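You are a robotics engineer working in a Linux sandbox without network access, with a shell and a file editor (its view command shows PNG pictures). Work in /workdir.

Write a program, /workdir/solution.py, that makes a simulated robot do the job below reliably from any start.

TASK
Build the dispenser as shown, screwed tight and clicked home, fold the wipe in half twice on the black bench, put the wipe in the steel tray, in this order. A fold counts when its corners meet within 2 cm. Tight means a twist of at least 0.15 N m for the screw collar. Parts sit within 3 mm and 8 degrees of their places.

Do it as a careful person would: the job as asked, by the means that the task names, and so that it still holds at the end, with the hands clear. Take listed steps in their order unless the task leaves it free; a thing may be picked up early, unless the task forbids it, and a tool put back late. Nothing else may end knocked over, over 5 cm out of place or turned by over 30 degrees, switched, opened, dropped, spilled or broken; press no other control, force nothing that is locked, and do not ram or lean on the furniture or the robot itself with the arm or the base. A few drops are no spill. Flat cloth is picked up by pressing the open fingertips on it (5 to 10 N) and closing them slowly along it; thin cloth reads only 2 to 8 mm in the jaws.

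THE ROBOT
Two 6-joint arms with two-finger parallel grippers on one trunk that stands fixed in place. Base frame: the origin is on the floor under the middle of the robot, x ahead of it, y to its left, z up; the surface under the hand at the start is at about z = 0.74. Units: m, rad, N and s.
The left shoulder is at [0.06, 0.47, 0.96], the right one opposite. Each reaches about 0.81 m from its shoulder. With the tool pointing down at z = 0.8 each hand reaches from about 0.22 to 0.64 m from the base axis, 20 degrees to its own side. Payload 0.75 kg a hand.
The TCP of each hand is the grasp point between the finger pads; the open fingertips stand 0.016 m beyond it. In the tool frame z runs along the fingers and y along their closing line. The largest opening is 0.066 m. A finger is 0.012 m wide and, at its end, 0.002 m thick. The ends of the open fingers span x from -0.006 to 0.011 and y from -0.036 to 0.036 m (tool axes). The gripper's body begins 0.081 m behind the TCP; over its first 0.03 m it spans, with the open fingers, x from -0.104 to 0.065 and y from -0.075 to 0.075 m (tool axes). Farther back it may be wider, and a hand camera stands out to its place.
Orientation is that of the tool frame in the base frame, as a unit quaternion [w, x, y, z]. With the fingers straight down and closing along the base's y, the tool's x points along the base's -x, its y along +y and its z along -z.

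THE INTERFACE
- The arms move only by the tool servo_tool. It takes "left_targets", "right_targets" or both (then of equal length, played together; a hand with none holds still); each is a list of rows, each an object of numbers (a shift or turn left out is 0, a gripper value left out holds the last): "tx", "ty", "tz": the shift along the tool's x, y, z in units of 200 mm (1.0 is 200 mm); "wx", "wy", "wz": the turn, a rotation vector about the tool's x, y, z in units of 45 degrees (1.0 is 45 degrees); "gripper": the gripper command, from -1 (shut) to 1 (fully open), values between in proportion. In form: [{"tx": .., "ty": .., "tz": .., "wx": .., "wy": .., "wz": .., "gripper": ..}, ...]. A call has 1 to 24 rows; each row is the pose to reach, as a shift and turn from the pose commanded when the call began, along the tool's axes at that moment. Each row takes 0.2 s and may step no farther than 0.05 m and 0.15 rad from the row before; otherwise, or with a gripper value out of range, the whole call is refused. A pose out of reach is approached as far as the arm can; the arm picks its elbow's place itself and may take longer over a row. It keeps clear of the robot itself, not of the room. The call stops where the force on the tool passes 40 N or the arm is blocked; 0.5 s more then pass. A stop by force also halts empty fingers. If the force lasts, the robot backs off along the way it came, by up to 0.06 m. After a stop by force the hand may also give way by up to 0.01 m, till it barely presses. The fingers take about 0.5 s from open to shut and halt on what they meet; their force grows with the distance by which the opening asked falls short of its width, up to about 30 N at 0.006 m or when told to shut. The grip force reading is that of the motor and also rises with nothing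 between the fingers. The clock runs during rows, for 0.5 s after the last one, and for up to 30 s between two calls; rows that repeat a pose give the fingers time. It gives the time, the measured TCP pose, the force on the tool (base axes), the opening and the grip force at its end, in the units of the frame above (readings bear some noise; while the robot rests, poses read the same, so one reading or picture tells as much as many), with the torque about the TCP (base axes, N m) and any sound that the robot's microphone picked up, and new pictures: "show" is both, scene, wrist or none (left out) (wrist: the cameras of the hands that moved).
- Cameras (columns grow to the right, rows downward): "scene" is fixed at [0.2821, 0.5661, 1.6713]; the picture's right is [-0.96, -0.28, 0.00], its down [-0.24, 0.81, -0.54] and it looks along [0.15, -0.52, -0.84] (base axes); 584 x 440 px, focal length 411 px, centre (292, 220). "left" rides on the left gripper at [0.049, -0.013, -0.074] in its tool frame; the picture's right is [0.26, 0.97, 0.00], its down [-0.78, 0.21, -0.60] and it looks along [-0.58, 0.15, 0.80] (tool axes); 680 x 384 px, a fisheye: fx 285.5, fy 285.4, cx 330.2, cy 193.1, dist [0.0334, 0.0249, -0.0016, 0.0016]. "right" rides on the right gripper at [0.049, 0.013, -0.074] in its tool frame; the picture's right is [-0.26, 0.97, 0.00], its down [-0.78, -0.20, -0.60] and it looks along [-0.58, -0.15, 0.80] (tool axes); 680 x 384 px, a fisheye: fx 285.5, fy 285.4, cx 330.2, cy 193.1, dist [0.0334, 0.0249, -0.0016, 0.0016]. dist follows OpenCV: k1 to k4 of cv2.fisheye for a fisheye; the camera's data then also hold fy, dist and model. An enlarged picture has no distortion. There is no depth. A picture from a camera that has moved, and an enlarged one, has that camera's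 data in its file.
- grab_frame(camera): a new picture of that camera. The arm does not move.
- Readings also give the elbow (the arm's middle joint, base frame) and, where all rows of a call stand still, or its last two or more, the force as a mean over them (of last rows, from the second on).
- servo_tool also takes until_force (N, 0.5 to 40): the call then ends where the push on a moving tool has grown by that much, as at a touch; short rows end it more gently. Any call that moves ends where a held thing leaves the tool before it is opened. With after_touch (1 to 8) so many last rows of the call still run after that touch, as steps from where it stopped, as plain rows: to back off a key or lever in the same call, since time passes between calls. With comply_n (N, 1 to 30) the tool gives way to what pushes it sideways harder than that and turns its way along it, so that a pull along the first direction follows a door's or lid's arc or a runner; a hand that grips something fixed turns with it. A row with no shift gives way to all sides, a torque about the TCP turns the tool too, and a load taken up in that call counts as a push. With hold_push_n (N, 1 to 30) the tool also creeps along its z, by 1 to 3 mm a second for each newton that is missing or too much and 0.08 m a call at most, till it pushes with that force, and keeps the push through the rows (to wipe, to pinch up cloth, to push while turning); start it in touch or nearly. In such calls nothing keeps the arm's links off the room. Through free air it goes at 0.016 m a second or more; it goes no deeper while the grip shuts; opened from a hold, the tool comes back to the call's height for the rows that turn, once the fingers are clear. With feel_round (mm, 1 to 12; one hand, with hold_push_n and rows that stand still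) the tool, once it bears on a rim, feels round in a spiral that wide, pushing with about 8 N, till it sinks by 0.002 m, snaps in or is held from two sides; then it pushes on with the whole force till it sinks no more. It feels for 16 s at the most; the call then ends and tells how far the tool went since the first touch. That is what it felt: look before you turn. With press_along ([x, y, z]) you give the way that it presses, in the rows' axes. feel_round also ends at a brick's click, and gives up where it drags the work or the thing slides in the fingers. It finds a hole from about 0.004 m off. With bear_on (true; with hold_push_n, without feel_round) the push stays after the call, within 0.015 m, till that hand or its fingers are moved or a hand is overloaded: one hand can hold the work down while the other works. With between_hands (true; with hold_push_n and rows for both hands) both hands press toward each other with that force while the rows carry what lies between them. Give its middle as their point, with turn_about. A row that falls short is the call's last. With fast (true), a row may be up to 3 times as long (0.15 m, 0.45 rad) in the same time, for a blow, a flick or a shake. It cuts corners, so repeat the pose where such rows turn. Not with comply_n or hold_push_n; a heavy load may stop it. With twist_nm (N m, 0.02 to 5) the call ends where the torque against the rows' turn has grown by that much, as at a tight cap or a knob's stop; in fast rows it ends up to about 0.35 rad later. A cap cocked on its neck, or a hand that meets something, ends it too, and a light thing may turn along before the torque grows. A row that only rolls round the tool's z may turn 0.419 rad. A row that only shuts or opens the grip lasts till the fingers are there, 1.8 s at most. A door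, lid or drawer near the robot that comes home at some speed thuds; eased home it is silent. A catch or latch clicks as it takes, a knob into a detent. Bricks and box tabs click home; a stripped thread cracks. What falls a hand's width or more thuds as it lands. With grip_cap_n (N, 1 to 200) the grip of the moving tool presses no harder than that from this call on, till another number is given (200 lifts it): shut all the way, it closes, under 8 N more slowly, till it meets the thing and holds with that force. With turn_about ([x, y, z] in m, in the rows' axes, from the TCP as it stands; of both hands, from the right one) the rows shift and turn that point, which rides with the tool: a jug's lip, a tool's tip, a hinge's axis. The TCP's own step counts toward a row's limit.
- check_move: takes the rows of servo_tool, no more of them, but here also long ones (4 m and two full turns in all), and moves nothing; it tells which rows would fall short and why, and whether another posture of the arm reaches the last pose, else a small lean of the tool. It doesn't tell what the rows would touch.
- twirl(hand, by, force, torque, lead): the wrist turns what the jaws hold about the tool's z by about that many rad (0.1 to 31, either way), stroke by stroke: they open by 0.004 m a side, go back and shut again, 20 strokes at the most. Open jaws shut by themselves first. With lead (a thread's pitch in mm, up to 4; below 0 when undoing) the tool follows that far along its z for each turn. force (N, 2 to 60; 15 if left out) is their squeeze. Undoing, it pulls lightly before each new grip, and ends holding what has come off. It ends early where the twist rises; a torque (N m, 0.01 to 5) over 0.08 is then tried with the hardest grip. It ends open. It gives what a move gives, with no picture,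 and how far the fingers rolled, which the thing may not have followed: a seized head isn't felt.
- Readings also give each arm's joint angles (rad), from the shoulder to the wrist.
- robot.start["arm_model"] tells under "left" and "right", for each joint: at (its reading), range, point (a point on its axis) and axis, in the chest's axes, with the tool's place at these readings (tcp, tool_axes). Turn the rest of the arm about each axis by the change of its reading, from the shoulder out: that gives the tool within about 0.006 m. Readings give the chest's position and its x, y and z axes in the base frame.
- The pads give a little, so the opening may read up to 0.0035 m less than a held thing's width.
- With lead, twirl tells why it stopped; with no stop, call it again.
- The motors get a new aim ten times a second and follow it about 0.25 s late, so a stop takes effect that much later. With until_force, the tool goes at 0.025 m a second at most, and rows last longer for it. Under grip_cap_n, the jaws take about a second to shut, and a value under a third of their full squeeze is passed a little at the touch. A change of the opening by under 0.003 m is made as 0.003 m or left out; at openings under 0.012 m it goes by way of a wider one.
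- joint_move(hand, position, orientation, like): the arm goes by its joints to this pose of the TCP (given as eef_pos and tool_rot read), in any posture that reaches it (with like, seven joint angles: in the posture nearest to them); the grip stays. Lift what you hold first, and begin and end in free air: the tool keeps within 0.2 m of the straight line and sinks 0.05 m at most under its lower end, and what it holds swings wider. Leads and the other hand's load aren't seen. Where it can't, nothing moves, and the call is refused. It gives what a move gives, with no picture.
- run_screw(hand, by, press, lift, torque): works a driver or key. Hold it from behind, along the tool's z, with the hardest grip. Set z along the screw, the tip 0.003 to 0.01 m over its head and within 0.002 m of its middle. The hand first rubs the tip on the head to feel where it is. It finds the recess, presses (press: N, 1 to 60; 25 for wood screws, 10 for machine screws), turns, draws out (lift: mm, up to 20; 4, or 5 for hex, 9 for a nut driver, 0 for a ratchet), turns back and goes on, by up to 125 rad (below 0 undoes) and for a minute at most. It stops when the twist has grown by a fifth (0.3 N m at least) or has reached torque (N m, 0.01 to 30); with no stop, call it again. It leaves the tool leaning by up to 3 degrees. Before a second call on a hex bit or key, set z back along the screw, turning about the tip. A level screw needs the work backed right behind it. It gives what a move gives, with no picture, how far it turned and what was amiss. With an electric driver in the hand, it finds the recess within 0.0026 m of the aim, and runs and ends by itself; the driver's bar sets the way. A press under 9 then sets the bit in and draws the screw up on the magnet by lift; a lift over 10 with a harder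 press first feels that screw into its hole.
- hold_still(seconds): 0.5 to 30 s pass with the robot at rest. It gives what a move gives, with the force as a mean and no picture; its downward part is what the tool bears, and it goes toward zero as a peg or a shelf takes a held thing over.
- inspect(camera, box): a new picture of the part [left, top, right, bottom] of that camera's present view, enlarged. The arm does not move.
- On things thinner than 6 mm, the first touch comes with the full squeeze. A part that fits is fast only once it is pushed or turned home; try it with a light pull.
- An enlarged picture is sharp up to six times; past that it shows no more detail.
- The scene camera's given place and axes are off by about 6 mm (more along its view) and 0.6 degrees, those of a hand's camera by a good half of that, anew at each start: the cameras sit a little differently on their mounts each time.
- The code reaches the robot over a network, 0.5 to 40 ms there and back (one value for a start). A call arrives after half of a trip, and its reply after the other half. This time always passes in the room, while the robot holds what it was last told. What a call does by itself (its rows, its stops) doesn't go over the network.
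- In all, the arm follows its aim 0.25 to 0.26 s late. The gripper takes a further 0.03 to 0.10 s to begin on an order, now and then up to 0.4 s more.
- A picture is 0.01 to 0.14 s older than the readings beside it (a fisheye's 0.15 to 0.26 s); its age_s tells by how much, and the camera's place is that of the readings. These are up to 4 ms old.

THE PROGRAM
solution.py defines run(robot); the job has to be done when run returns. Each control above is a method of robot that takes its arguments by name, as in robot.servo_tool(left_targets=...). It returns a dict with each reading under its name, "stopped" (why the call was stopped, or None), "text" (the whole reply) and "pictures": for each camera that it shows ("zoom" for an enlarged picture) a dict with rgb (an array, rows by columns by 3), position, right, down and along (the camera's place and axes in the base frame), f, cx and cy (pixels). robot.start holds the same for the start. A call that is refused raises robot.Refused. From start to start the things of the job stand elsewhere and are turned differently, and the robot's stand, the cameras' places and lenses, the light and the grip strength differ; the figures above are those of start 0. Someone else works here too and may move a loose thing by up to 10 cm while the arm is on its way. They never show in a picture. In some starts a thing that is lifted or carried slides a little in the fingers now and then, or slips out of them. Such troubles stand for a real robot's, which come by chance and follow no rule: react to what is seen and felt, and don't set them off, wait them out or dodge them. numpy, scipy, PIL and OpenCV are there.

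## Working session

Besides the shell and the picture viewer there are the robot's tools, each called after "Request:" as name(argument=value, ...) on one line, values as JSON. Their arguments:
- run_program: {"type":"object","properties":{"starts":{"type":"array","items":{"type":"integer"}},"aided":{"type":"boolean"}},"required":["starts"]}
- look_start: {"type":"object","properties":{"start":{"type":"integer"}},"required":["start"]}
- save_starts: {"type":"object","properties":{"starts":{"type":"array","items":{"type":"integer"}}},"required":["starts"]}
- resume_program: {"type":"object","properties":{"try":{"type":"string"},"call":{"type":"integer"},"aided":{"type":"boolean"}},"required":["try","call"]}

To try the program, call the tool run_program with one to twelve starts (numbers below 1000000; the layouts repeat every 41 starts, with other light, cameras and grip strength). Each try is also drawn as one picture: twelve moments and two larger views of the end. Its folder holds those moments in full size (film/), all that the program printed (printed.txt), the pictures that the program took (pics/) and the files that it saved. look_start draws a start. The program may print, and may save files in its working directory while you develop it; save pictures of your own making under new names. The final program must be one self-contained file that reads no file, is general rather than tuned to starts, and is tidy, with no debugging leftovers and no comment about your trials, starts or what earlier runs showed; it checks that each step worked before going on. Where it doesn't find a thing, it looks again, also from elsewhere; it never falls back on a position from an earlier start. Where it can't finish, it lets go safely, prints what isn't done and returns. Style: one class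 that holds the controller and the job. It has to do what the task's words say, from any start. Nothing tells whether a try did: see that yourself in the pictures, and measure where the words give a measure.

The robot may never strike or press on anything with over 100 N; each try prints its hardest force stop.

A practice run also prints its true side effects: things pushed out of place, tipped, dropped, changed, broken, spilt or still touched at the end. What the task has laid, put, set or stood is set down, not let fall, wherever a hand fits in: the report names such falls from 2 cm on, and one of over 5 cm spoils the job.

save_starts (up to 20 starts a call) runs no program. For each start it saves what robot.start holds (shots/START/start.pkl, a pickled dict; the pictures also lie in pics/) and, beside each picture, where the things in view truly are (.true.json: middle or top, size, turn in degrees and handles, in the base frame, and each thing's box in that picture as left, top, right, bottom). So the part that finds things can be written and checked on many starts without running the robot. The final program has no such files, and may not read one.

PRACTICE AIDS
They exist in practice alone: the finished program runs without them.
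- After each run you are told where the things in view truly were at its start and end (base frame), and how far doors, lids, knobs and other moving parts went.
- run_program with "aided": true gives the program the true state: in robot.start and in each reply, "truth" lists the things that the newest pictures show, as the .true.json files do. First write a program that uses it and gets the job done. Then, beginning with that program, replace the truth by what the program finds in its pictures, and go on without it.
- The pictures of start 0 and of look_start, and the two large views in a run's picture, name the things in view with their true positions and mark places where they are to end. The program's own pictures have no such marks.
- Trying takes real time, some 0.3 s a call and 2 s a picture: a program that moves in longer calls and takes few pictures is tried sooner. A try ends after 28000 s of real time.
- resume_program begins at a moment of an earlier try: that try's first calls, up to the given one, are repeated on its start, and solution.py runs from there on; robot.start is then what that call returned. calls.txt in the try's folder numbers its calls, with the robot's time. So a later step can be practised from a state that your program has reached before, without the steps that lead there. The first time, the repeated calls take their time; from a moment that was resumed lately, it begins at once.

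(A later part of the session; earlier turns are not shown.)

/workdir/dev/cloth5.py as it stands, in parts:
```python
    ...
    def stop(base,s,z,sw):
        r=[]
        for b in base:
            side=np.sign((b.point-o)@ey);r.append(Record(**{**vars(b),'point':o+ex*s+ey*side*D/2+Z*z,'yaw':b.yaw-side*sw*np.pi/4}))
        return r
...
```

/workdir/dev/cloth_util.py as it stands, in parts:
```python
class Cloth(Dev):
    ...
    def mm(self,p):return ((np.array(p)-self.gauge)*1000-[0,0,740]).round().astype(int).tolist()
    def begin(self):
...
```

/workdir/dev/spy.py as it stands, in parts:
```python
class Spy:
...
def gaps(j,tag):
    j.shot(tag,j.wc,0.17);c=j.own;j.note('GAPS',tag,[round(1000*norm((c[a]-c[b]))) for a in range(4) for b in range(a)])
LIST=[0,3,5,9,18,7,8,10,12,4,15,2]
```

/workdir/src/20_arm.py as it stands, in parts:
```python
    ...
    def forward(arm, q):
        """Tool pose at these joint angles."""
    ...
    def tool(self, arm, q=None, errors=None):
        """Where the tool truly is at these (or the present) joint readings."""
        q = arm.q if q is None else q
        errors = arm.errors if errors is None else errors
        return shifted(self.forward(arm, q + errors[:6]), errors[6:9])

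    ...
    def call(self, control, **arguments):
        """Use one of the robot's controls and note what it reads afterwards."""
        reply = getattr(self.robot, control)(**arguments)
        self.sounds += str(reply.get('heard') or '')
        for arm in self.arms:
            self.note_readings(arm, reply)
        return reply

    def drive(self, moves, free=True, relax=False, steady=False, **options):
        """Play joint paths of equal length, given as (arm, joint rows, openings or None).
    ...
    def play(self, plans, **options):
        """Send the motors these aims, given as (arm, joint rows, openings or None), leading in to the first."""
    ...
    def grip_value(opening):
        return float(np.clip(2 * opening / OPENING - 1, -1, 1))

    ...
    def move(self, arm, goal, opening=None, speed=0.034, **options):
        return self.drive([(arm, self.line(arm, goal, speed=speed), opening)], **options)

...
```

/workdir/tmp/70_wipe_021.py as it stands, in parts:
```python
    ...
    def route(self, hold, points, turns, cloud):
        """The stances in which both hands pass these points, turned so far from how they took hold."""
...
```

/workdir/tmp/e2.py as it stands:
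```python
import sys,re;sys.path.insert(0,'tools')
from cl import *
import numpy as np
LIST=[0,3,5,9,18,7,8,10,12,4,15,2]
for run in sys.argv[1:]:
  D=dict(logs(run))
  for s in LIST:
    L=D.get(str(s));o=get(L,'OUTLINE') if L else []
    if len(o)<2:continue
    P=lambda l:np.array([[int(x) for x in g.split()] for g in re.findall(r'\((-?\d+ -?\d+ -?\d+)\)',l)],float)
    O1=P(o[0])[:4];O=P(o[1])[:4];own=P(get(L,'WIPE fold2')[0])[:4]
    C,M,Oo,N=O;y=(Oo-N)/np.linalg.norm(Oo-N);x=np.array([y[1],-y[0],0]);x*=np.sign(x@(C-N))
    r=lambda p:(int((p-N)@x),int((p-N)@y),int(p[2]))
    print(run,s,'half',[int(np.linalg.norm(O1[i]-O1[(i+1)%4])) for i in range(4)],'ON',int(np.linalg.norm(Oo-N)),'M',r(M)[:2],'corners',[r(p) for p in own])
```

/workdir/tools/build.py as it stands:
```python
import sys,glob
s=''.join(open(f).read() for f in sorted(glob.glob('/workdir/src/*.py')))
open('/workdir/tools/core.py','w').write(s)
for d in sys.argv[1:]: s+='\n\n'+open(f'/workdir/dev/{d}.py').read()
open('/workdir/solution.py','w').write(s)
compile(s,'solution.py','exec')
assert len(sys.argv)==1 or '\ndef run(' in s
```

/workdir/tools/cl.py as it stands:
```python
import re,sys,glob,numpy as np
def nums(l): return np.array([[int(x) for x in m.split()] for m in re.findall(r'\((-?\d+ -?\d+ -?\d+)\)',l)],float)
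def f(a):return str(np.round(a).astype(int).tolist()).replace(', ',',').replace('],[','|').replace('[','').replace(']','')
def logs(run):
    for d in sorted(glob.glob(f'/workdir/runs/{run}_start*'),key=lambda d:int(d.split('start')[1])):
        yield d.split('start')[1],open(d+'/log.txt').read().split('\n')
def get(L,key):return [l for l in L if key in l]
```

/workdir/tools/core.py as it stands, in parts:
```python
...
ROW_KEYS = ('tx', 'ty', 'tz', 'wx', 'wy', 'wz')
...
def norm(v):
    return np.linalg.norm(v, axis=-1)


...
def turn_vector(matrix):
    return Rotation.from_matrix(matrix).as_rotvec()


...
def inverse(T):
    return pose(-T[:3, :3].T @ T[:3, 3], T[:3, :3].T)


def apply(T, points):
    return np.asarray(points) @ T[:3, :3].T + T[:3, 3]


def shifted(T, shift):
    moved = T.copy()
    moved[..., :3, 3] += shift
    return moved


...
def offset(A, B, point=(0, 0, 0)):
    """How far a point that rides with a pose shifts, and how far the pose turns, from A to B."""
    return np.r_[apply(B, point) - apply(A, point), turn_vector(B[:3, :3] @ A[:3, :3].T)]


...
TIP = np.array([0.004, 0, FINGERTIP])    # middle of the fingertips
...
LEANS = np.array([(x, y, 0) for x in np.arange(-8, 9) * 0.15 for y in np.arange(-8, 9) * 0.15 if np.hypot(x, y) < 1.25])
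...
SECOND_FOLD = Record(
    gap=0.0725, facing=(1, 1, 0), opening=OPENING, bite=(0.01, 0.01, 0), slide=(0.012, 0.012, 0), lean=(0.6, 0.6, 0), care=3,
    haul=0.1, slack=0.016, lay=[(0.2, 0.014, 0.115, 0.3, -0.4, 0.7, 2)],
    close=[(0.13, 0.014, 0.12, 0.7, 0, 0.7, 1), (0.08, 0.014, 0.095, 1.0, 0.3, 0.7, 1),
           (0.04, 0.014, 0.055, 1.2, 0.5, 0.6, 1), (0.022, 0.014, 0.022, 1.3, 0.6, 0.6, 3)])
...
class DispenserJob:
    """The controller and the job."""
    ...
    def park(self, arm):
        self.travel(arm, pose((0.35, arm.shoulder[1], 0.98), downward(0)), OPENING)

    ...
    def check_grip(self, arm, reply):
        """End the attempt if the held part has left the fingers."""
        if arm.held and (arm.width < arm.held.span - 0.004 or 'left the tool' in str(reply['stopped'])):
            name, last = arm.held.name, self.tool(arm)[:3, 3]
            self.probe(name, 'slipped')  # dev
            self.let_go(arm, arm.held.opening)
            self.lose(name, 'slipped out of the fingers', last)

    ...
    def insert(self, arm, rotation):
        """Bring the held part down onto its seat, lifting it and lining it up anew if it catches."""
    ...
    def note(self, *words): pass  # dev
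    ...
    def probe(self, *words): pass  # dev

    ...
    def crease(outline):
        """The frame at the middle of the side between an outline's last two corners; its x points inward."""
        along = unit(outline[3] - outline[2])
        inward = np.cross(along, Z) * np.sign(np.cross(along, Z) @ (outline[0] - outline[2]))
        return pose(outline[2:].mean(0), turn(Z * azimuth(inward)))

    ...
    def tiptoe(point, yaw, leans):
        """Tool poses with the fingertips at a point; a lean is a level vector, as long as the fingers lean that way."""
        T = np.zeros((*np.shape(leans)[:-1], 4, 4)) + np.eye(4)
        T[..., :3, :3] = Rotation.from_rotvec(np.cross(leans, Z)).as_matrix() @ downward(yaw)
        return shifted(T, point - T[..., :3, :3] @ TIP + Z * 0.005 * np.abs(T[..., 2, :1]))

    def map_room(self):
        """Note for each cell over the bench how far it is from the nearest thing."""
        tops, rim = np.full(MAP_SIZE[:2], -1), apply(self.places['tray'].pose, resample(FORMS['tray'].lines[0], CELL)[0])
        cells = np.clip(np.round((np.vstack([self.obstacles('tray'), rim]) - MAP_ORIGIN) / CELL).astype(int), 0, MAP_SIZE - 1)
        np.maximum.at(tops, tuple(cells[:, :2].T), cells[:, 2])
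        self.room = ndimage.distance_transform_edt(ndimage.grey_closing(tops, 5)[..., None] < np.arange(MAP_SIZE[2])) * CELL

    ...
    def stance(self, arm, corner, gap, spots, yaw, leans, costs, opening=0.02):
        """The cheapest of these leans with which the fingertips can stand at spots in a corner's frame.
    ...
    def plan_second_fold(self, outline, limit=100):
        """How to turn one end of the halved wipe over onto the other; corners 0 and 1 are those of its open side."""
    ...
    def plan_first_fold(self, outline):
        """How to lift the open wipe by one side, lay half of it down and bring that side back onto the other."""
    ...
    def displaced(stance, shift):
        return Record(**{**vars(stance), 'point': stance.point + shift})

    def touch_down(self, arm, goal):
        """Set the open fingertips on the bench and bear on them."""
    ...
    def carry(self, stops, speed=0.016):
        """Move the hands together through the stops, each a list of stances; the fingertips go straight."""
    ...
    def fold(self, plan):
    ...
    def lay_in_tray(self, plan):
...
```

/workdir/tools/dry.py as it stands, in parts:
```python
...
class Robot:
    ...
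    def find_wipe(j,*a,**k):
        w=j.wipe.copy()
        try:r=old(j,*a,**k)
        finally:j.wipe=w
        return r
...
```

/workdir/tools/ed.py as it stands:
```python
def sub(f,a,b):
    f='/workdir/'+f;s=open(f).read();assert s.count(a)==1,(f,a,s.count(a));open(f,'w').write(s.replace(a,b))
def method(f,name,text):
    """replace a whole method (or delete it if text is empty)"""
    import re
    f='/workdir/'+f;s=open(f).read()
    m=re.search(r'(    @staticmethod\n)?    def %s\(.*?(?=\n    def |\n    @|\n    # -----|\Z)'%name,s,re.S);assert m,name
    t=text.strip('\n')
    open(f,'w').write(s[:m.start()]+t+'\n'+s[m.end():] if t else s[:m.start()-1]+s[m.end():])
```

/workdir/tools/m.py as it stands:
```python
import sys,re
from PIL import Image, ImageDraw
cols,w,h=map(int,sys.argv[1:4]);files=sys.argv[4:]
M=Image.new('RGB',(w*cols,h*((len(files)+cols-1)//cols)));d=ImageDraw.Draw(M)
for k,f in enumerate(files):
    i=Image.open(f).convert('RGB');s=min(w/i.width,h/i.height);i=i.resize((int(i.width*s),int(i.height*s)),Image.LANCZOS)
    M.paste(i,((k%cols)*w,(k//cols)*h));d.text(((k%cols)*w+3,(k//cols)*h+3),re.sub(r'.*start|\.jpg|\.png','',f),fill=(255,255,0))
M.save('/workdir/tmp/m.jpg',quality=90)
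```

View /workdir/tmp/m.jpg

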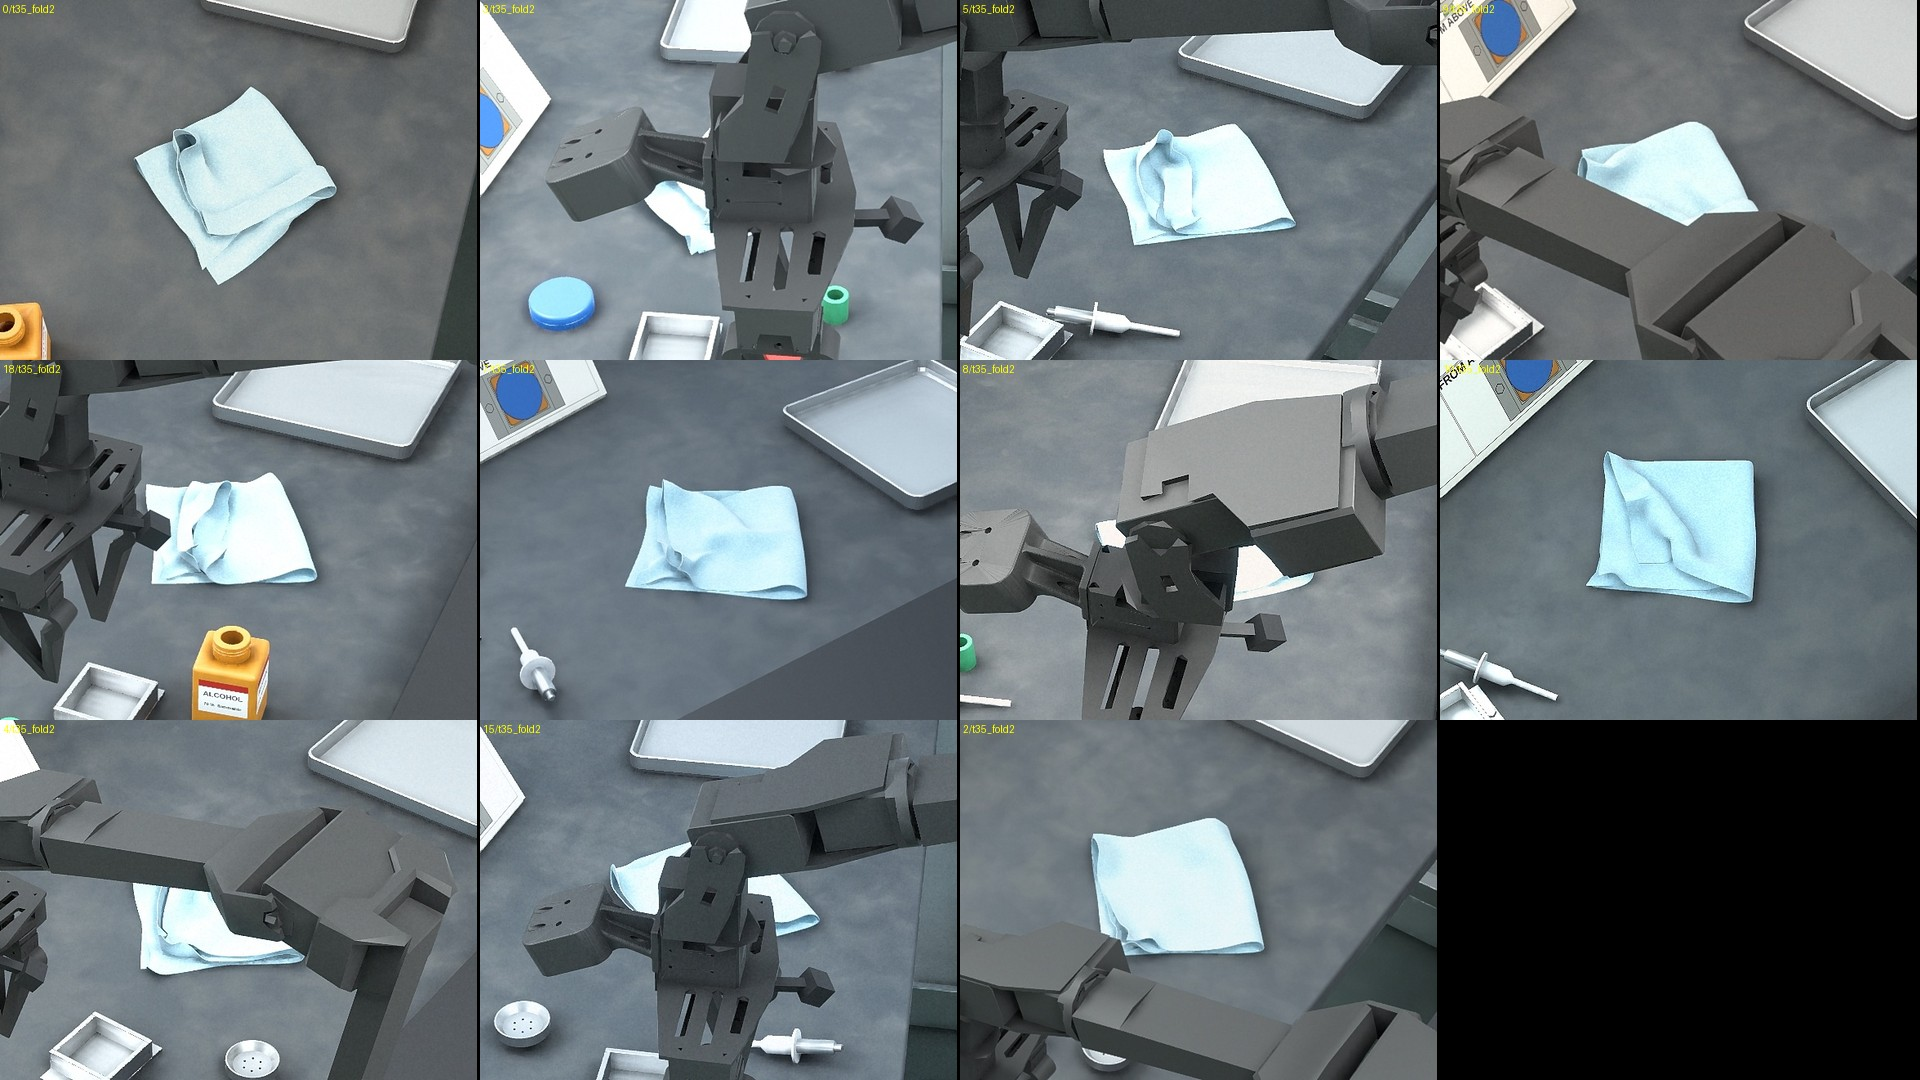

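```bash
cd /workdir && python tools/m.py 6 320 240 $(for s in 0 5 18 7 10 2; do ls runs/027_start$s/t2[89]_down.jpg runs/027_start$s/t3[0-3]_*.jpg; done); cat dev/cloth9.py
```

```text
def variant(k):
    S=SECOND_FOLD;S.slack=0.024
    sw=(1.4,0.7)[k%2];H=(0.06,0.085)[(k//2)%2];x,z=[(0.03,0.02),(0.04,0.03),(0.025,0.014)][k//4]
    S.lay=[(0.27,0.016,0.045,0,0,0.6,2),(0.21,0.016,H,0.2*sw,0,0.7,2),(0.15,0.016,H,0.5*sw,0.2,0.7,2)]
    S.close=[(0.09,0.016,0.7*H,0.8*sw,0.4,0.7,1),(x+0.02,0.016,z+0.01,0.95*sw,0.55,0.6,1),(x,0.016,z,sw,0.6,0.6,3)]
def passing(j,route,stop):
    s=DispenserJob.passing(j,route,stop)
    if route.style is SECOND_FOLD and stop[0]<0.1:s.point=s.point+route.target[:3,0]*0.012*(0.6-s.lean@route.target[:3,0])
    return s
def plan_laying(j,outline,limit=100):
    if j.phase<3:outline=outline+j.crease(outline)[:3,0]*0.025
    return DispenserJob.plan_laying(j,outline,limit)
Cloth.passing=passing;Cloth.plan_laying=plan_laying
def main(j,robot):
    L,R=j.arms;j.robot=Spy(robot,j);j.begin();k=LIST.index(j.layout);variant(k);j.map_room()
    j.phase=1;p=j.plan_first_fold(j.wipe);j.note('PLAN',p.cost,j.mm(p.result));j.fold(p)
    j.phase=2;j.find_wipe();gaps(j,'fold1');j.note('OUTLINE',j.mm(j.wipe),'hull',(j.hull*1000).round().astype(int).tolist())
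    p=j.plan_second_fold(j.wipe,1500);j.note('PLAN',p.cost);j.fold(p)
    j.phase=3;j.find_wipe();j.park(R);gaps(j,'fold2');j.note('OUTLINE',j.mm(j.wipe),'hull',(j.hull*1000).round().astype(int).tolist())
    p=j.plan_laying(j.wipe,300);j.note('PLAN',p.cost);j.lay_in_tray(p)
    j.park(R);gaps(j,'tray')
```

View /workdir/tmp/m.jpg

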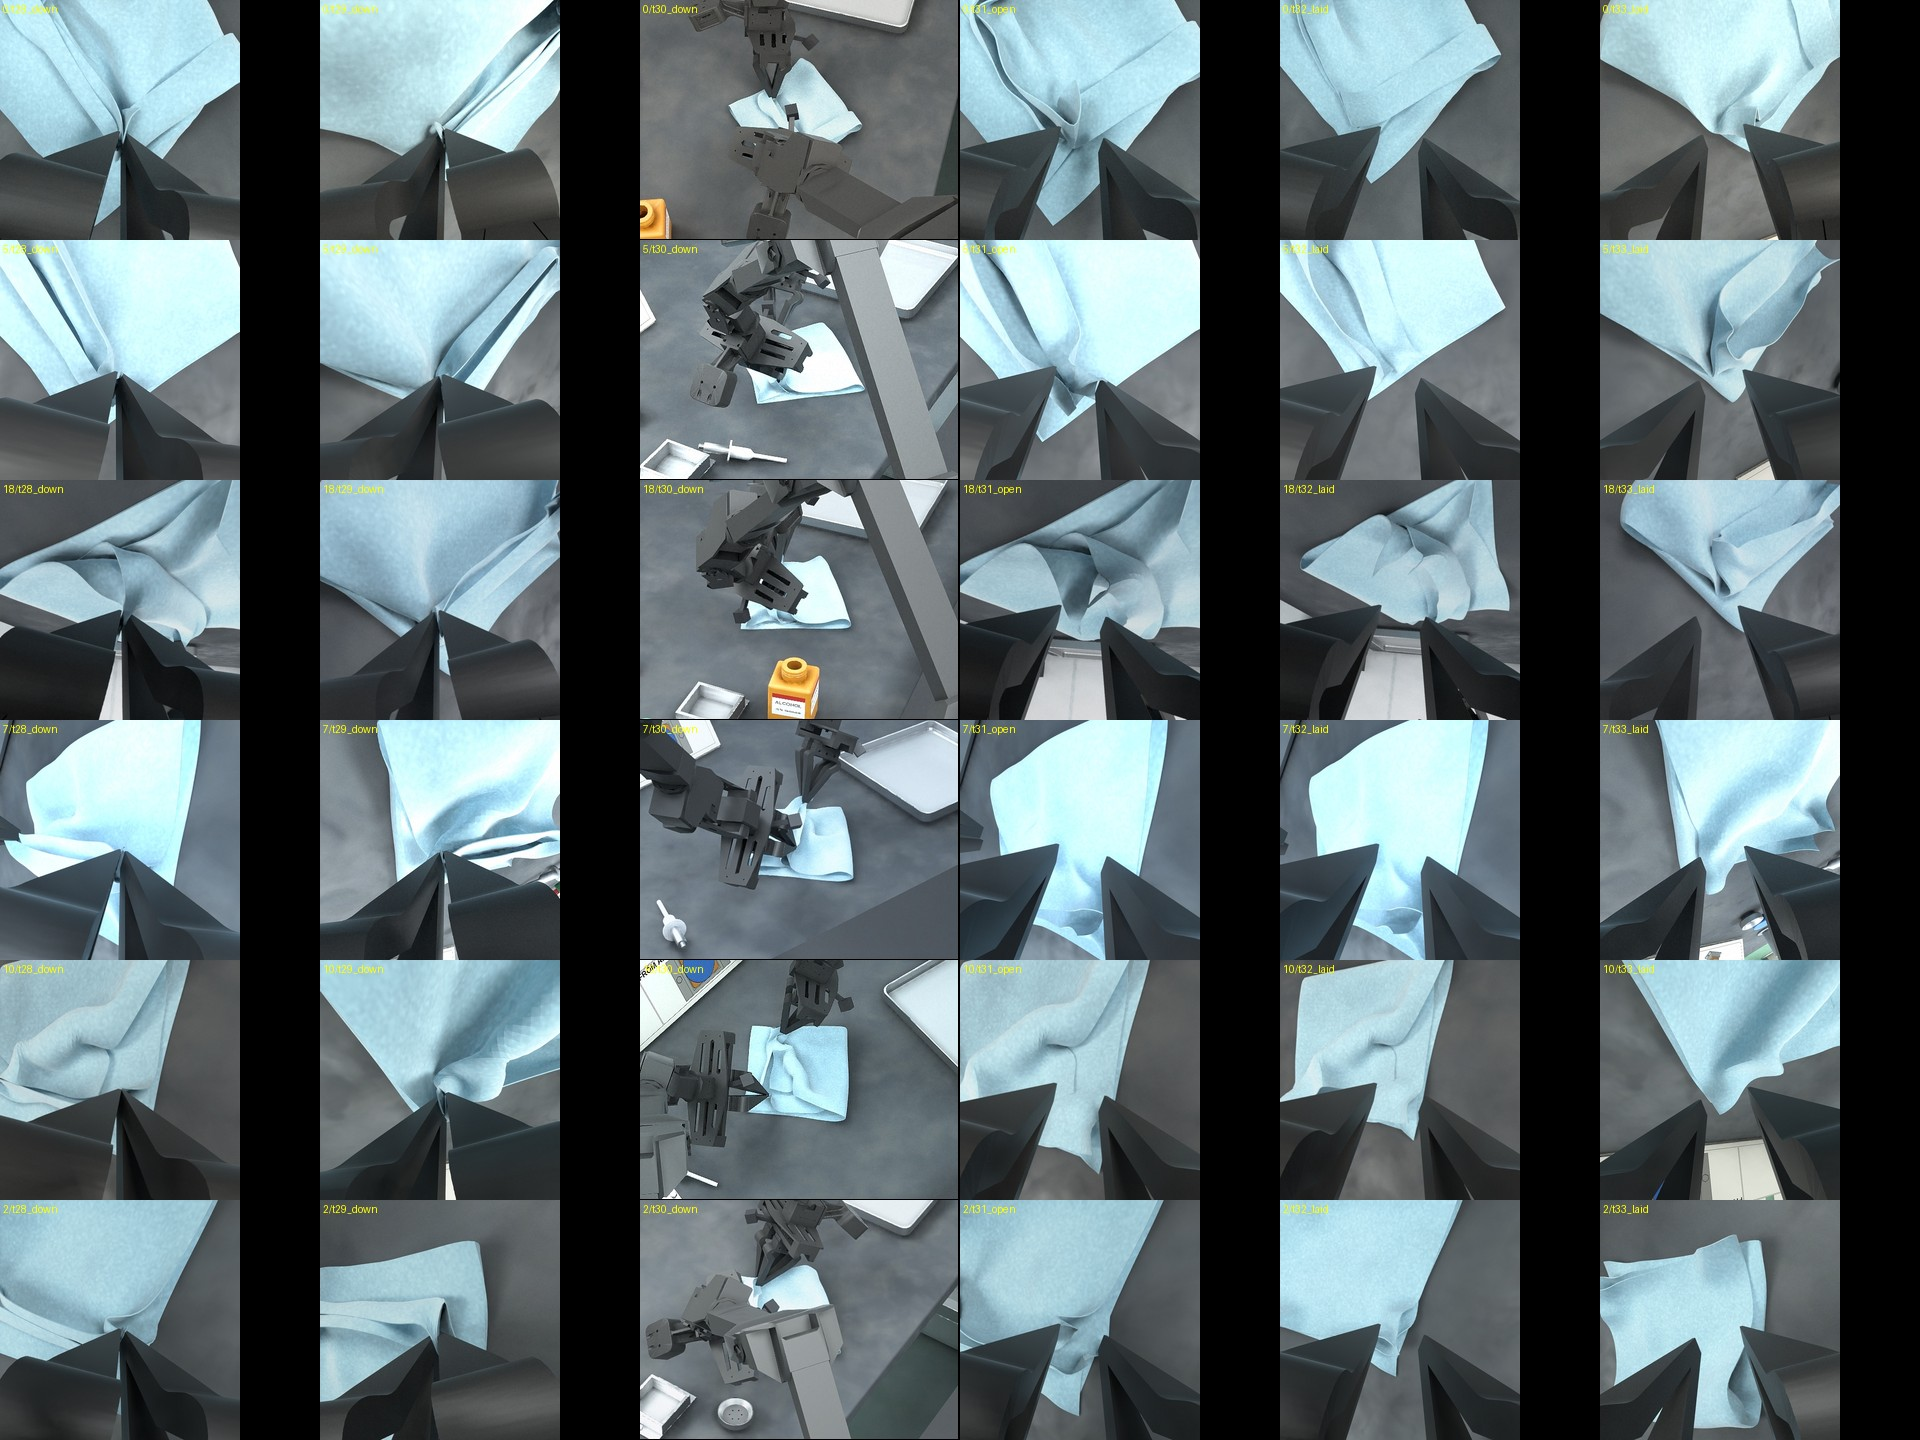

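```bash
cd /workdir && python tmp/e2.py 025 027; for r in 025 026 027; do for s in 0 3 5 9 18 7 8 10 12 4 15 2; do echo $r $s $(grep -h GAPS runs/${r}_start$s/log.txt 2>/dev/null| cut -d' ' -f4- | tr '\n' ' '); done; done; python tools/m.py 4 480 360 $(for s in 0 3 5 9 18 7 8 10 12 4 15 2; do ls runs/025_start$s/t*_fold2.jpg; done)
```

```text
025 0 half [301, 149, 317, 147] ON 161 M (150, 173) corners [(133, 21, 1), (158, 3, 9), (144, 6, 11), (139, 33, 1)]
025 3 half [300, 148, 315, 142] ON 158 M (182, 154) corners [(120, 11, 1), (153, 11, 6), (97, 25, 33), (118, 16, 1)]
025 5 half [302, 148, 319, 145] ON 159 M (176, 168) corners [(131, 36, 3), (155, 25, 15), (151, 24, 19), (135, 22, 1)]
025 9 half [302, 141, 318, 147] ON 158 M (184, 151) corners [(113, 0, 1), (165, 8, 19), (153, 15, 15), (119, 20, 1)]
025 18 half [301, 141, 316, 141] ON 159 M (186, 145) corners [(123, 2, 3), (167, 10, 17), (118, 15, 25), (126, 18, 1)]
025 7 half [302, 142, 315, 131] ON 153 M (192, 142) corners [(124, 0, 1), (173, 7, 9), (148, 21, 4), (132, 32, 0)]
025 8 half [303, 141, 317, 127] ON 146 M (177, 153) corners [(124, 40, 2), (146, 32, 20), (147, 24, 21), (134, 29, 1)]
025 10 half [305, 141, 320, 146] ON 156 M (190, 145) corners [(132, 8, 1), (170, 2, 10), (154, 4, 11), (128, 22, 1)]
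025 12 half [296, 145, 309, 136] ON 177 M (166, 178) corners [(137, -6, 1), (-2, 101, 15), (85, 135, 14), (120, 23, 7)]
025 4 half [303, 142, 320, 143] ON 157 M (146, 156) corners [(123, 21, 2), (159, 12, 18), (132, 3, 30), (130, 21, 1)]
025 15 half [304, 140, 315, 134] ON 155 M (144, 147) corners [(123, 0, 3), (101, 18, 8), (73, 19, 13), (124, 17, 1)]
025 2 half [305, 145, 318, 144] ON 159 M (177, 159) corners [(135, 15, 1), (146, 34, 16), (67, 25, 10), (134, 21, 1)]
027 0 half [299, 140, 315, 153] ON 149 M (153, 141) corners [(149, 4, 1), (126, 24, 12), (119, 52, 15), (146, -16, 1)]
027 3 half [309, 147, 318, 145] ON 157 M (151, 174) corners [(145, 26, 1), (149, 22, 7), (132, 27, 28), (139, 24, 1)]
027 5 half [302, 150, 319, 147] ON 164 M (144, 166) corners [(147, 19, 2), (123, 26, 32), (86, 15, 20), (148, 18, 1)]
027 9 half [293, 116, 310, 153] ON 153 M (168, 150) corners [(138, 18, 13), (143, 25, 11), (114, 24, 37), (139, -2, 1)]
027 18 half [303, 150, 317, 144] ON 164 M (142, 172) corners [(142, 30, 5), (105, 31, 39), (79, 24, 36), (149, 29, 1)]
027 7 half [301, 152, 316, 145] ON 162 M (154, 166) corners [(153, 22, 2), (123, 34, 36), (114, 12, 27), (162, 23, 1)]
027 8 half [295, 138, 315, 141] ON 163 M (170, 154) corners [(163, 23, 2), (70, 109, 13), (108, 20, 28), (168, 13, 1)]
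027 10 half [309, 146, 319, 145] ON 158 M (163, 163) corners [(152, 19, 2), (139, 18, 21), (104, 38, 10), (147, 19, 1)]
027 4 half [303, 144, 318, 146] ON 157 M (149, 158) corners [(142, 8, 15), (126, 29, 33), (124, 34, 21), (147, 21, 1)]
027 15 half [296, 137, 316, 151] ON 170 M (153, 176) corners [(150, 38, 5), (129, 49, 31), (115, 65, 31), (148, 29, 1)]
027 2 half [305, 151, 319, 142] ON 159 M (149, 173) corners [(150, 24, 2), (129, 20, 20), (124, 24, 23), (148, 30, 1)]
025 0 fold1 (293 298 5 7 298 303) fold2 (31 21 14 13 36 29) tray (28 20 23 12 32 31)
025 3 fold1 (285 298 13 5 290 303) fold2 (34 42 64 6 36 39) tray (35 33 8 9 44 42)
025 5 fold1 (278 295 18 9 285 302) fold2 (29 28 5 15 24 24)
025 9 fold1 (286 294 8 16 295 303) fold2 (55 45 14 21 50 37) tray (56 45 13 22 51 38)
025 18 fold1 (295 298 4 5 299 302) fold2 (47 26 50 16 45 26) tray (48 22 48 17 44 25)
025 7 fold1 (287 293 6 13 296 302) fold2 (50 32 29 33 49 20)
025 8 fold1 (280 298 20 10 286 304) fold2 (30 34 8 15 23 24)
025 10 fold1 (295 302 9 7 296 303) fold2 (40 25 17 15 47 33)
025 12 fold1 (273 300 29 23 256 283) fold2 (178 153 95 35 146 118) tray (263 248 61 272 94 45)
025 4 fold1 (295 298 3 6 300 302) fold2 (41 34 31 8 34 34) tray (40 27 16 28 37 34)
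025 15 fold1 (292 297 5 7 298 303) fold2 (29 55 29 18 24 53) tray (50 32 19 23 46 33)
025 2 fold1 (282 301 25 8 283 302) fold2 (27 70 80 6 24 68) tray (114 110 215 54 83 136)
026 0 fold1 (295 298 8 5 300 303) fold2 (117 98 21 13 123 103) tray (103 43 73 40 132 60)
026 3 fold1 (291 292 7 17 300 302) fold2 (94 68 36 14 87 58) tray (183 144 55 13 179 137)
026 5 fold1 (280 285 5 19 289 293) fold2 (100 96 125 47 129 68) tray (95 91 117 37 125 81)
026 9 fold1 (292 300 9 8 295 303) fold2 (72 68 14 30 43 40) tray (77 65 13 22 86 76)
026 18 fold1 (293 292 4 6 299 298) fold2 (55 46 22 39 28 8) tray (72 73 25 4 76 76)
026 7 fold1 (291 296 7 18 297 302) fold2 (70 179 163 105 159 162) tray (139 176 217 81 213 162)
026 8 fold1 (301 297 24 23 281 277)
026 10 fold1 (282 296 19 3 284 298) fold2 (159 111 56 20 147 99) tray (160 59 134 100 204 74)
026 12 fold1 (302 292 17 9 302 293)
026 4 fold1 (291 296 6 8 296 301) fold2 (66 81 15 35 43 57) tray (73 118 108 36 85 91)
026 15 fold1 (292 293 7 12 300 302)
026 2 fold1 (290 298 9 14 294 303) fold2 (75 75 32 24 62 72) tray (78 76 34 55 67 41)
027 0 fold1 (289 293 11 19 293 298) fold2 (32 58 29 22 47 75) tray (35 56 26 19 48 72)
027 3 fold1 (298 306 10 8 294 301) fold2 (8 30 27 7 12 28) tray (10 19 16 3 10 20)
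027 5 fold1 (291 298 14 8 296 302) fold2 (39 63 41 2 41 65) tray (36 84 72 1 38 85)
027 9 fold1 (282 285 12 28 288 290) fold2 (9 34 39 24 30 52) tray (13 37 43 27 33 60)
027 18 fold1 (287 291 18 14 299 303) fold2 (50 70 27 8 58 78) tray (18 24 24 8 25 31)
027 7 fold1 (285 292 12 11 295 302) fold2 (47 48 25 9 54 56) tray (31 46 30 8 38 54)
027 8 fold1 (288 290 32 12 297 298) fold2 (128 61 98 11 138 67) tray (144 56 110 8 144 59)
027 10 fold1 (296 308 16 7 290 302) fold2 (23 53 42 6 21 48) tray (23 60 44 6 25 58)
027 12 fold1 (289 309 22 25 264 285)
027 4 fold1 (292 293 5 17 300 302) fold2 (32 32 13 20 39 33) tray (27 32 12 21 32 34)
027 15 fold1 (289 290 10 11 297 298) fold2 (35 52 22 9 40 57) tray (17 56 61 12 28 47)
027 2 fold1 (292 300 14 4 294 302) fold2 (28 33 7 6 28 33) tray (36 41 6 7 34 39)
```

View /workdir/tmp/m.jpg

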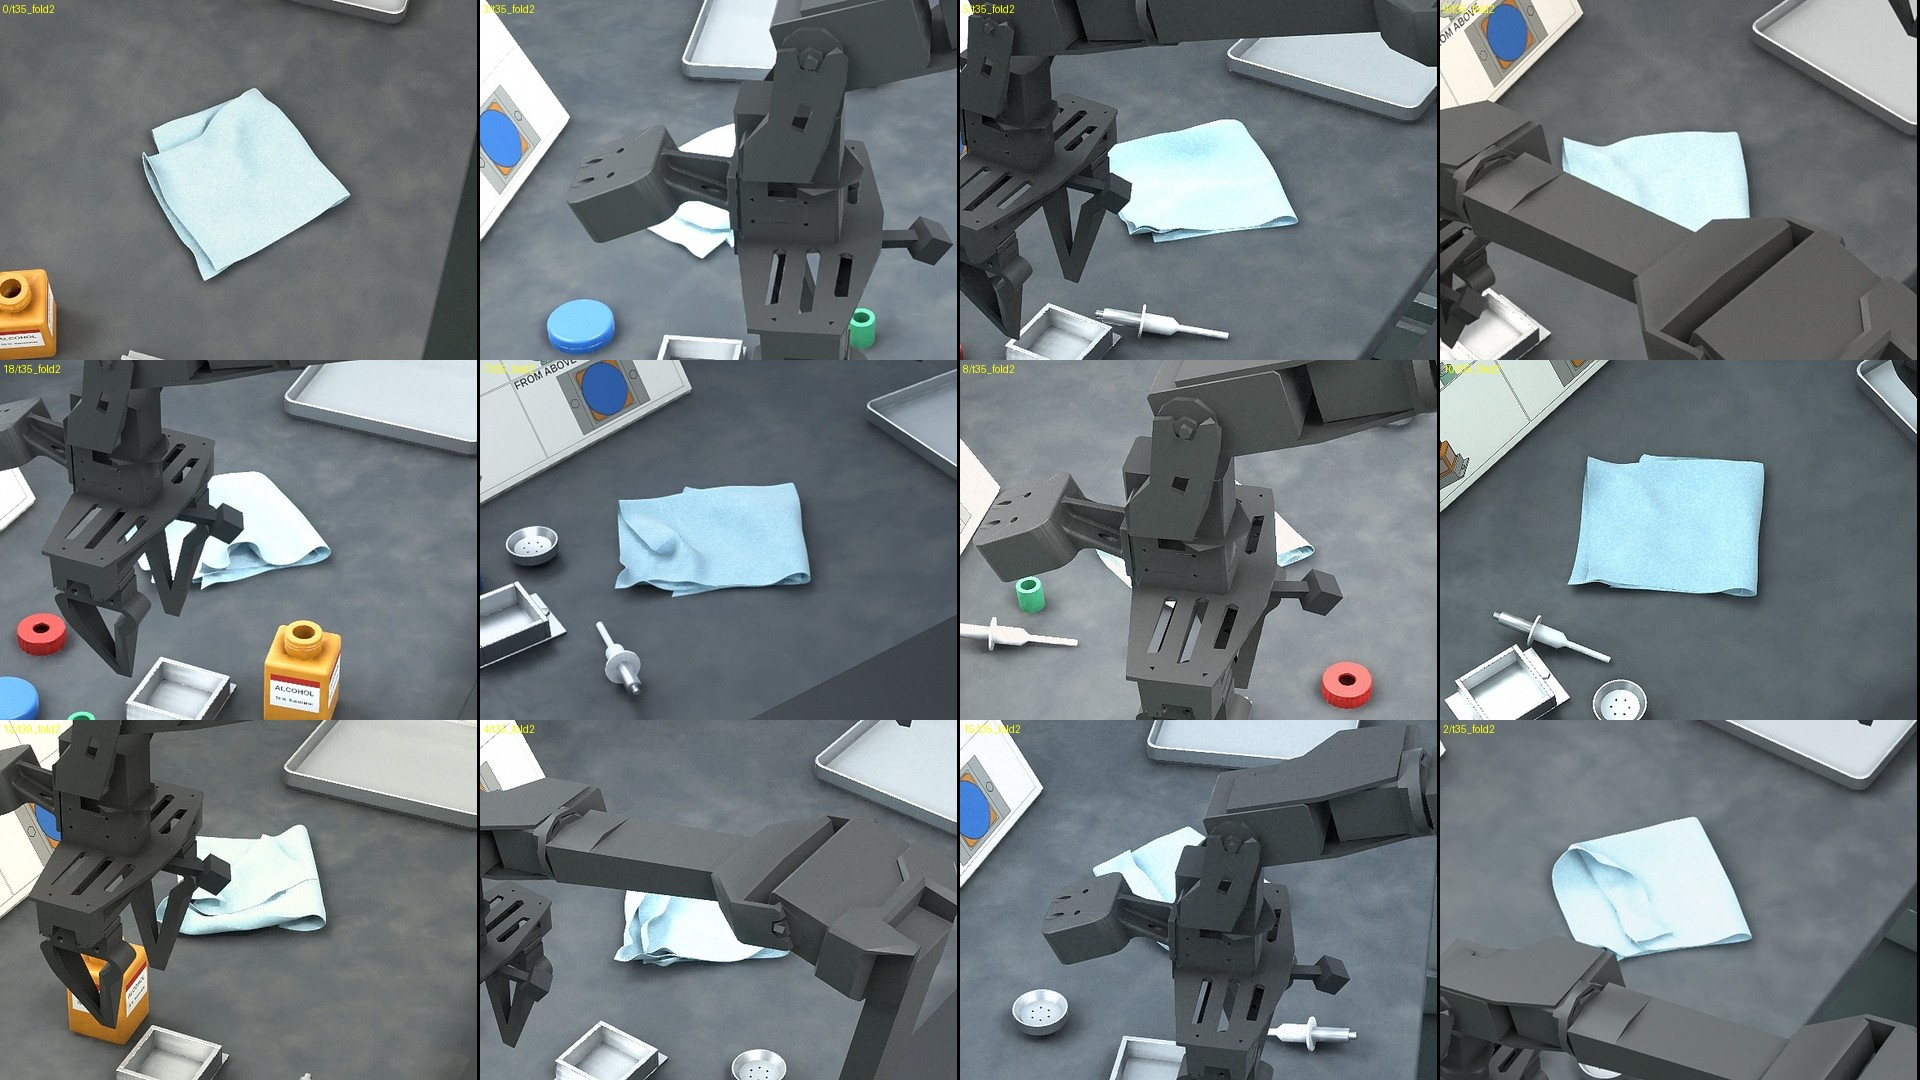

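```bash
cd /workdir && export OMP_NUM_THREADS=1 OPENBLAS_NUM_THREADS=1 && cat tools/ed.py && python - <<'E'
import sys;sys.path.insert(0,'tools')
from ed import *
method('src/20_arm.py','play','''    def play(self, plans, **options):
        """Send the motors these aims, given as (arm, joint rows, openings or None), leading in to the first."""
        done = 0
        while done < len(plans[0][1]):
            jumps = [offset(self.forward(arm, arm.command), self.forward(arm, aims[done])) for arm, aims, _ in plans]
            lead = min(23, int(max(max(norm(jump[:3]) / 0.04, norm(jump[3:]) / 0.12) for jump in jumps)))
            targets = {}
            for arm, aims, openings in plans:
                origin, rows = inverse(self.forward(arm, arm.command)), targets.setdefault(arm.name + '_targets', [])
                way = np.vstack([np.linspace(arm.command, aims[done], lead + 2)[1:-1], aims[done:done + 24 - lead]])
                for i, arm.command in enumerate(way, done - lead):
                    step = origin @ self.forward(arm, arm.command)
                    values = np.r_[step[:3, 3] / 0.2, turn_vector(step[:3, :3]) / (np.pi / 4)]
                    rows.append(dict(zip(ROW_KEYS, values.tolist())))
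                    if openings is not None:
                        rows[-1]['gripper'] = self.grip_value(np.take(openings, max(i, done), mode='clip'))
            reply = self.call('servo_tool', **targets, **options)
            done += 24 - lead
            for arm, _, _ in plans:
                arm.rested = False
                if reply['stopped'] or 'hold_push_n' in options or 'out of reach' in reply['text']:
                    arm.command, arm.unsure = arm.q + arm.sag, True
            if reply['stopped']:
                break
        for arm, _, _ in plans:
            self.check_grip(arm, reply)
        return reply
''')
E
grep -n "arm.command *[+-]=" src/*.py; grep -n "command\[" src/*.py
cat > dev/cloth10.py <<'E'
def variant(k):
    S=SECOND_FOLD;S.slack=0.024;sw=0.7
    S.lay=[(0.27,0.016,0.045,0,0,0.6,2),(0.21,0.016,0.08,0.2*sw,0,0.7,2),(0.15,0.016,0.085,0.5*sw,0.2,0.7,2)]
    S.close=[(0.09,0.016,0.07,0.8*sw,0.4,0.7,1),(0.055,0.016,0.042,0.95*sw,0.55,0.6,1),(0.03,0.016,0.02,sw,0.6,0.6,3)]
def passing(j,route,stop):
    s=DispenserJob.passing(j,route,stop)
    if route.style is SECOND_FOLD and stop[0]<0.1:s.point=s.point+route.target[:3,0]*0.012*(0.6-s.lean@route.target[:3,0])
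    return s
def plan_laying(j,outline,limit=100):
    if j.phase<3:outline=outline+j.crease(outline)[:3,0]*0.025
    return DispenserJob.plan_laying(j,outline,limit)
Cloth.passing=passing;Cloth.plan_laying=plan_laying
def poise(j,r,line):
    s=min([j.stance(r.arm,r.target,r.style.gap,line,r.stance.yaw+yaw,LEANS,norm(LEANS)**2+0.2*yaw**2,0) for yaw in np.arange(-4,5)*0.4],key=lambda s:s.cost)
    j.note('POISE',r.arm.name,s.cost,np.degrees(s.yaw-r.stance.yaw),s.lean@r.target[:3,:3]);return s
def iron(j,routes,line,mode,h):
    line=np.array(line);S=[poise(j,r,line) for r in routes];zs=[];j.note('MODE',mode,h)
    if sum(s.cost for s in S)>400:return
    for r in routes:j.move(r.arm,shifted(j.tool(r.arm),Z*0.02),0.001)
    j.drive([(s.arm,j.line(s.arm,j.tiptoe(s.point+Z*0.05,s.yaw,s.lean),rows=20),None) for s in S])
    for s in S:
        G=j.tiptoe(s.point+Z*0.002,s.yaw,s.lean);j.touch_down(s.arm,G);zs.append(offset(G,j.tool(s.arm),TIP)[2]+0.002)
    j.probe('wipe','iron0')
    def at(i,u,h):
        p=[np.interp(u,np.linspace(0,1,len(line)),c) for c in line.T]
        return j.displaced(S[i],apply(routes[i].target,p)-S[i].point+Z*(zs[i]+h))
    if mode=='hover':j.carry([[at(i,u,z) for i in (0,1)] for u,z in ((0,0),(0,h),(0.5,h),(1,h))],0.012)
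    elif mode=='pat':j.carry([[at(i,u,z) for i in (0,1)] for u,z in [(0,0),(0,h)]+[(u,z) for u in np.linspace(0,0.8,6)[1:] for z in (h,-0.001,h)]+[(1,h)]],0.012)
    else:
        U=[0,0]
        for i,u in ((0,0.25),(1,0.5),(0,0.5),(0,0.8),(1,0.8),(0,1),(1,1)):
            j.carry([[at(i,U[i],0)],[at(i,U[i],h)],[at(i,u,h)]]+[[at(i,u,-0.002)]]*(u<1),0.012);U[i]=u
            j.note('step',i,u,(apply(j.tool(S[i].arm),TIP)-at(i,u,0).point),S[i].arm.force)
    j.probe('wipe','iron1',j.arms)
    j.carry([[at(i,1,z) for i in (0,1)] for z in (h,0.05)],0.02);j.probe('wipe','iron2')
def main(j,robot):
    L,R=j.arms;j.robot=Spy(robot,j);j.begin();k=LIST.index(j.layout);variant(k);j.map_room()
    j.phase=1;p=j.plan_first_fold(j.wipe);j.note('PLAN',p.cost,j.mm(p.result));j.fold(p)
    if k%3<2:iron(j,p.routes,[(0.06,0.055,0),(-0.015,-0.015,0)],*[('hover',0.005),('pat',0.007)][k%3])
    j.phase=2;j.find_wipe();gaps(j,'fold1');j.note('OUTLINE',j.mm(j.wipe))
    p=j.plan_second_fold(j.wipe,1500);j.note('PLAN',p.cost);j.fold(p)
    iron(j,p.routes,[(0.1,0.04,0),(0.04,0.03,0),(-0.015,-0.005,0)],*[('walk',0.004),('hover',0.006),('walk',0.008),('pat',0.008)][k%4])
    j.phase=3;j.find_wipe();j.park(R);gaps(j,'fold2');j.note('OUTLINE',j.mm(j.wipe))
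    p=j.plan_laying(j.wipe,300);j.note('PLAN',p.cost);j.lay_in_tray(p)
    j.park(R);gaps(j,'tray')
E
python tools/build.py cache util cloth_util spy cloth10 && for s in 0 9; do timeout 500 python tools/dry.py $s | tail -5; grep -E "POISE|Trace|Error|PLAN|MODE" tmp/dry/log.txt; done
```

```text
def sub(f,a,b):
    f='/workdir/'+f;s=open(f).read();assert s.count(a)==1,(f,a,s.count(a));open(f,'w').write(s.replace(a,b))
def method(f,name,text):
    """replace a whole method (or delete it if text is empty)"""
    import re
    f='/workdir/'+f;s=open(f).read()
    m=re.search(r'(    @staticmethod\n)?    def %s\(.*?(?=\n    def |\n    @|\n    # -----|\Z)'%name,s,re.S);assert m,name
    t=text.strip('\n')
    open(f,'w').write(s[:m.start()]+t+'\n'+s[m.end():] if t else s[:m.start()-1]+s[m.end():])
4 6s PLAN 11.0367 ((525 145 0) (311 -69 0) (413 -172 0) (628 43 0))
49 57s POISE left 282.4586 0.0000 [0.849 0.212 0.   ]
49 57s POISE right 0.1553 -22.9183 [-106.1  106.1    0. ]
49 57s MODE hover 0.0050
88 109s PLAN 8.8142
132 158s POISE left 1.0592 -22.9183 [-0.424  0.636  0.   ]
132 158s POISE right 132.5167 68.7549 [-0.424  0.424  0.   ]
132 158s MODE walk 0.0040
174 223s PLAN 1.4051
4 6s PLAN 12.5862 ((526 187 0) (312 -27 0) (414 -129 0) (628 85 0))
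50 57s POISE left 0.9987 22.9183 [0.53  0.106 0.   ]
50 57s POISE right 0.1381 -22.9183 [-106.1  106.1    0. ]
50 57s MODE hover 0.0050
84 104s PLAN 10.4628
128 154s POISE left 0.9800 -22.9183 [-0.53  0.53  0.  ]
128 154s POISE right 219.3638 91.6732 [-0.636  0.424  0.   ]
128 154s MODE pat 0.0080
164 213s PLAN 1.9747
```

```bash
cd /workdir && export OMP_NUM_THREADS=1 OPENBLAS_NUM_THREADS=1 && python - <<'E'
import sys;sys.path.insert(0,'tools')
from ed import *
sub('dev/cloth10.py',"""    s=min([j.stance(r.arm,r.target,r.style.gap,line,r.stance.yaw+yaw,LEANS,norm(LEANS)**2+0.2*yaw**2,0) for yaw in np.arange(-4,5)*0.4],key=lambda s:s.cost)
    j.note('POISE',r.arm.name,s.cost,np.degrees(s.yaw-r.stance.yaw),s.lean@r.target[:3,:3]);return s""",
"""    S=min([[j.stance(r.arm,r.target,r.style.gap+0.004,[p],r.stance.yaw+yaw,LEANS,norm(LEANS-r.stance.lean*0.5)**2+0.2*yaw**2,0) for p in line] for yaw in np.arange(-4,5)*0.4],key=lambda S:sum(s.cost for s in S))
    j.note('POISE',r.arm.name,np.degrees(S[0].yaw-r.stance.yaw),[(s.cost,(s.lean@r.target[:3,:3]).round(2).tolist()) for s in S]);return S""")
sub('dev/cloth10.py',"S=[poise(j,r,line) for r in routes];zs=[]","SS=[poise(j,r,line) for r in routes];S=[s[0] for s in SS];zs=[]")
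sub('dev/cloth10.py',"if sum(s.cost for s in S)>400:return","if max(s.cost for S_ in SS for s in S_)>250:return")
sub('dev/cloth10.py',"""        p=[np.interp(u,np.linspace(0,1,len(line)),c) for c in line.T]
        return j.displaced(S[i],apply(routes[i].target,p)-S[i].point+Z*(zs[i]+h))""",
"""        p=np.array([np.interp(u,np.linspace(0,1,len(line)),c) for c in np.array([np.r_[s.point,s.lean] for s in SS[i]]).T])
        return Record(arm=S[i].arm,yaw=S[i].yaw,point=p[:3]+Z*(zs[i]+h),lean=p[3:])""")
sub('dev/cloth10.py',"[(0.06,0.055,0),(-0.015,-0.015,0)]","[(0.06,0.055,0),(0.025,0.022,0),(-0.008,-0.008,0)]")
sub('dev/cloth10.py',"[(0.1,0.04,0),(0.04,0.03,0),(-0.015,-0.005,0)]","[(0.1,0.035,0),(0.04,0.028,0),(-0.01,0,0)]")
E
python tools/build.py cache util cloth_util spy cloth10 && for s in 0 9; do timeout 500 python tools/dry.py $s | tail -5; grep -E "POISE|Trace|Error|PLAN|MODE" tmp/dry/log.txt; done
```

```text
4 6s PLAN 11.0367 ((525 145 0) (311 -69 0) (413 -172 0) (628 43 0))
49 57s POISE left 22.9183 ((1.4093 (0.7400 -0.1100 0.0000)) (0.7732 (0.6400 -0.2100 0.0000)) (0.8621 (0.5300 -0.3200 0.0000)))
49 57s POISE right 0.0000 ((0.1003 (0.0000 0.2100 0.0000)) (0.0261 (0.0000 0.0000 0.0000)) (0.0124 (0.0000 0.0000 0.0000)))
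49 57s MODE hover 0.0050
83 103s PLAN 8.8142
127 151s POISE left 0.0000 ((0.3250 (0.2100 0.4200 0.0000)) (0.2193 (0.2100 0.4200 0.0000)) (0.0881 (0.1100 0.3200 0.0000)))
127 151s POISE right 0.0000 ((0.3160 (-0.3200 0.5300 0.0000)) (0.6069 (-0.4200 0.4200 0.0000)) (0.6077 (-0.6400 0.2100 0.0000)))
127 151s MODE walk 0.0040
169 219s PLAN 1.4051
4 6s PLAN 12.5862 ((526 187 0) (312 -27 0) (414 -129 0) (628 85 0))
50 57s POISE left 0.0000 ((0.6426 (0.6400 0.2100 0.0000)) (0.2769 (0.5300 0.1100 0.0000)) (0.1364 (0.3200 -0.1100 0.0000)))
50 57s POISE right 0.0000 ((0.1009 (0.0000 0.2100 0.0000)) (0.0286 (0.0000 0.0000 0.0000)) (0.0075 (0.0000 0.0000 0.0000)))
50 57s MODE hover 0.0050
83 101s PLAN 10.4628
127 150s POISE left 0.0000 ((0.2264 (0.5300 0.5300 0.0000)) (0.1486 (0.5300 0.5300 0.0000)) (0.0308 (0.3200 0.3200 0.0000)))
127 150s POISE right 45.8366 ((0.6994 (-0.3200 0.3200 0.0000)) (1.1725 (-0.6400 0.2100 0.0000)) (108.7719 (-0.8500 -0.0000 0.0000)))
127 150s MODE pat 0.0080
163 211s PLAN 1.9747
```

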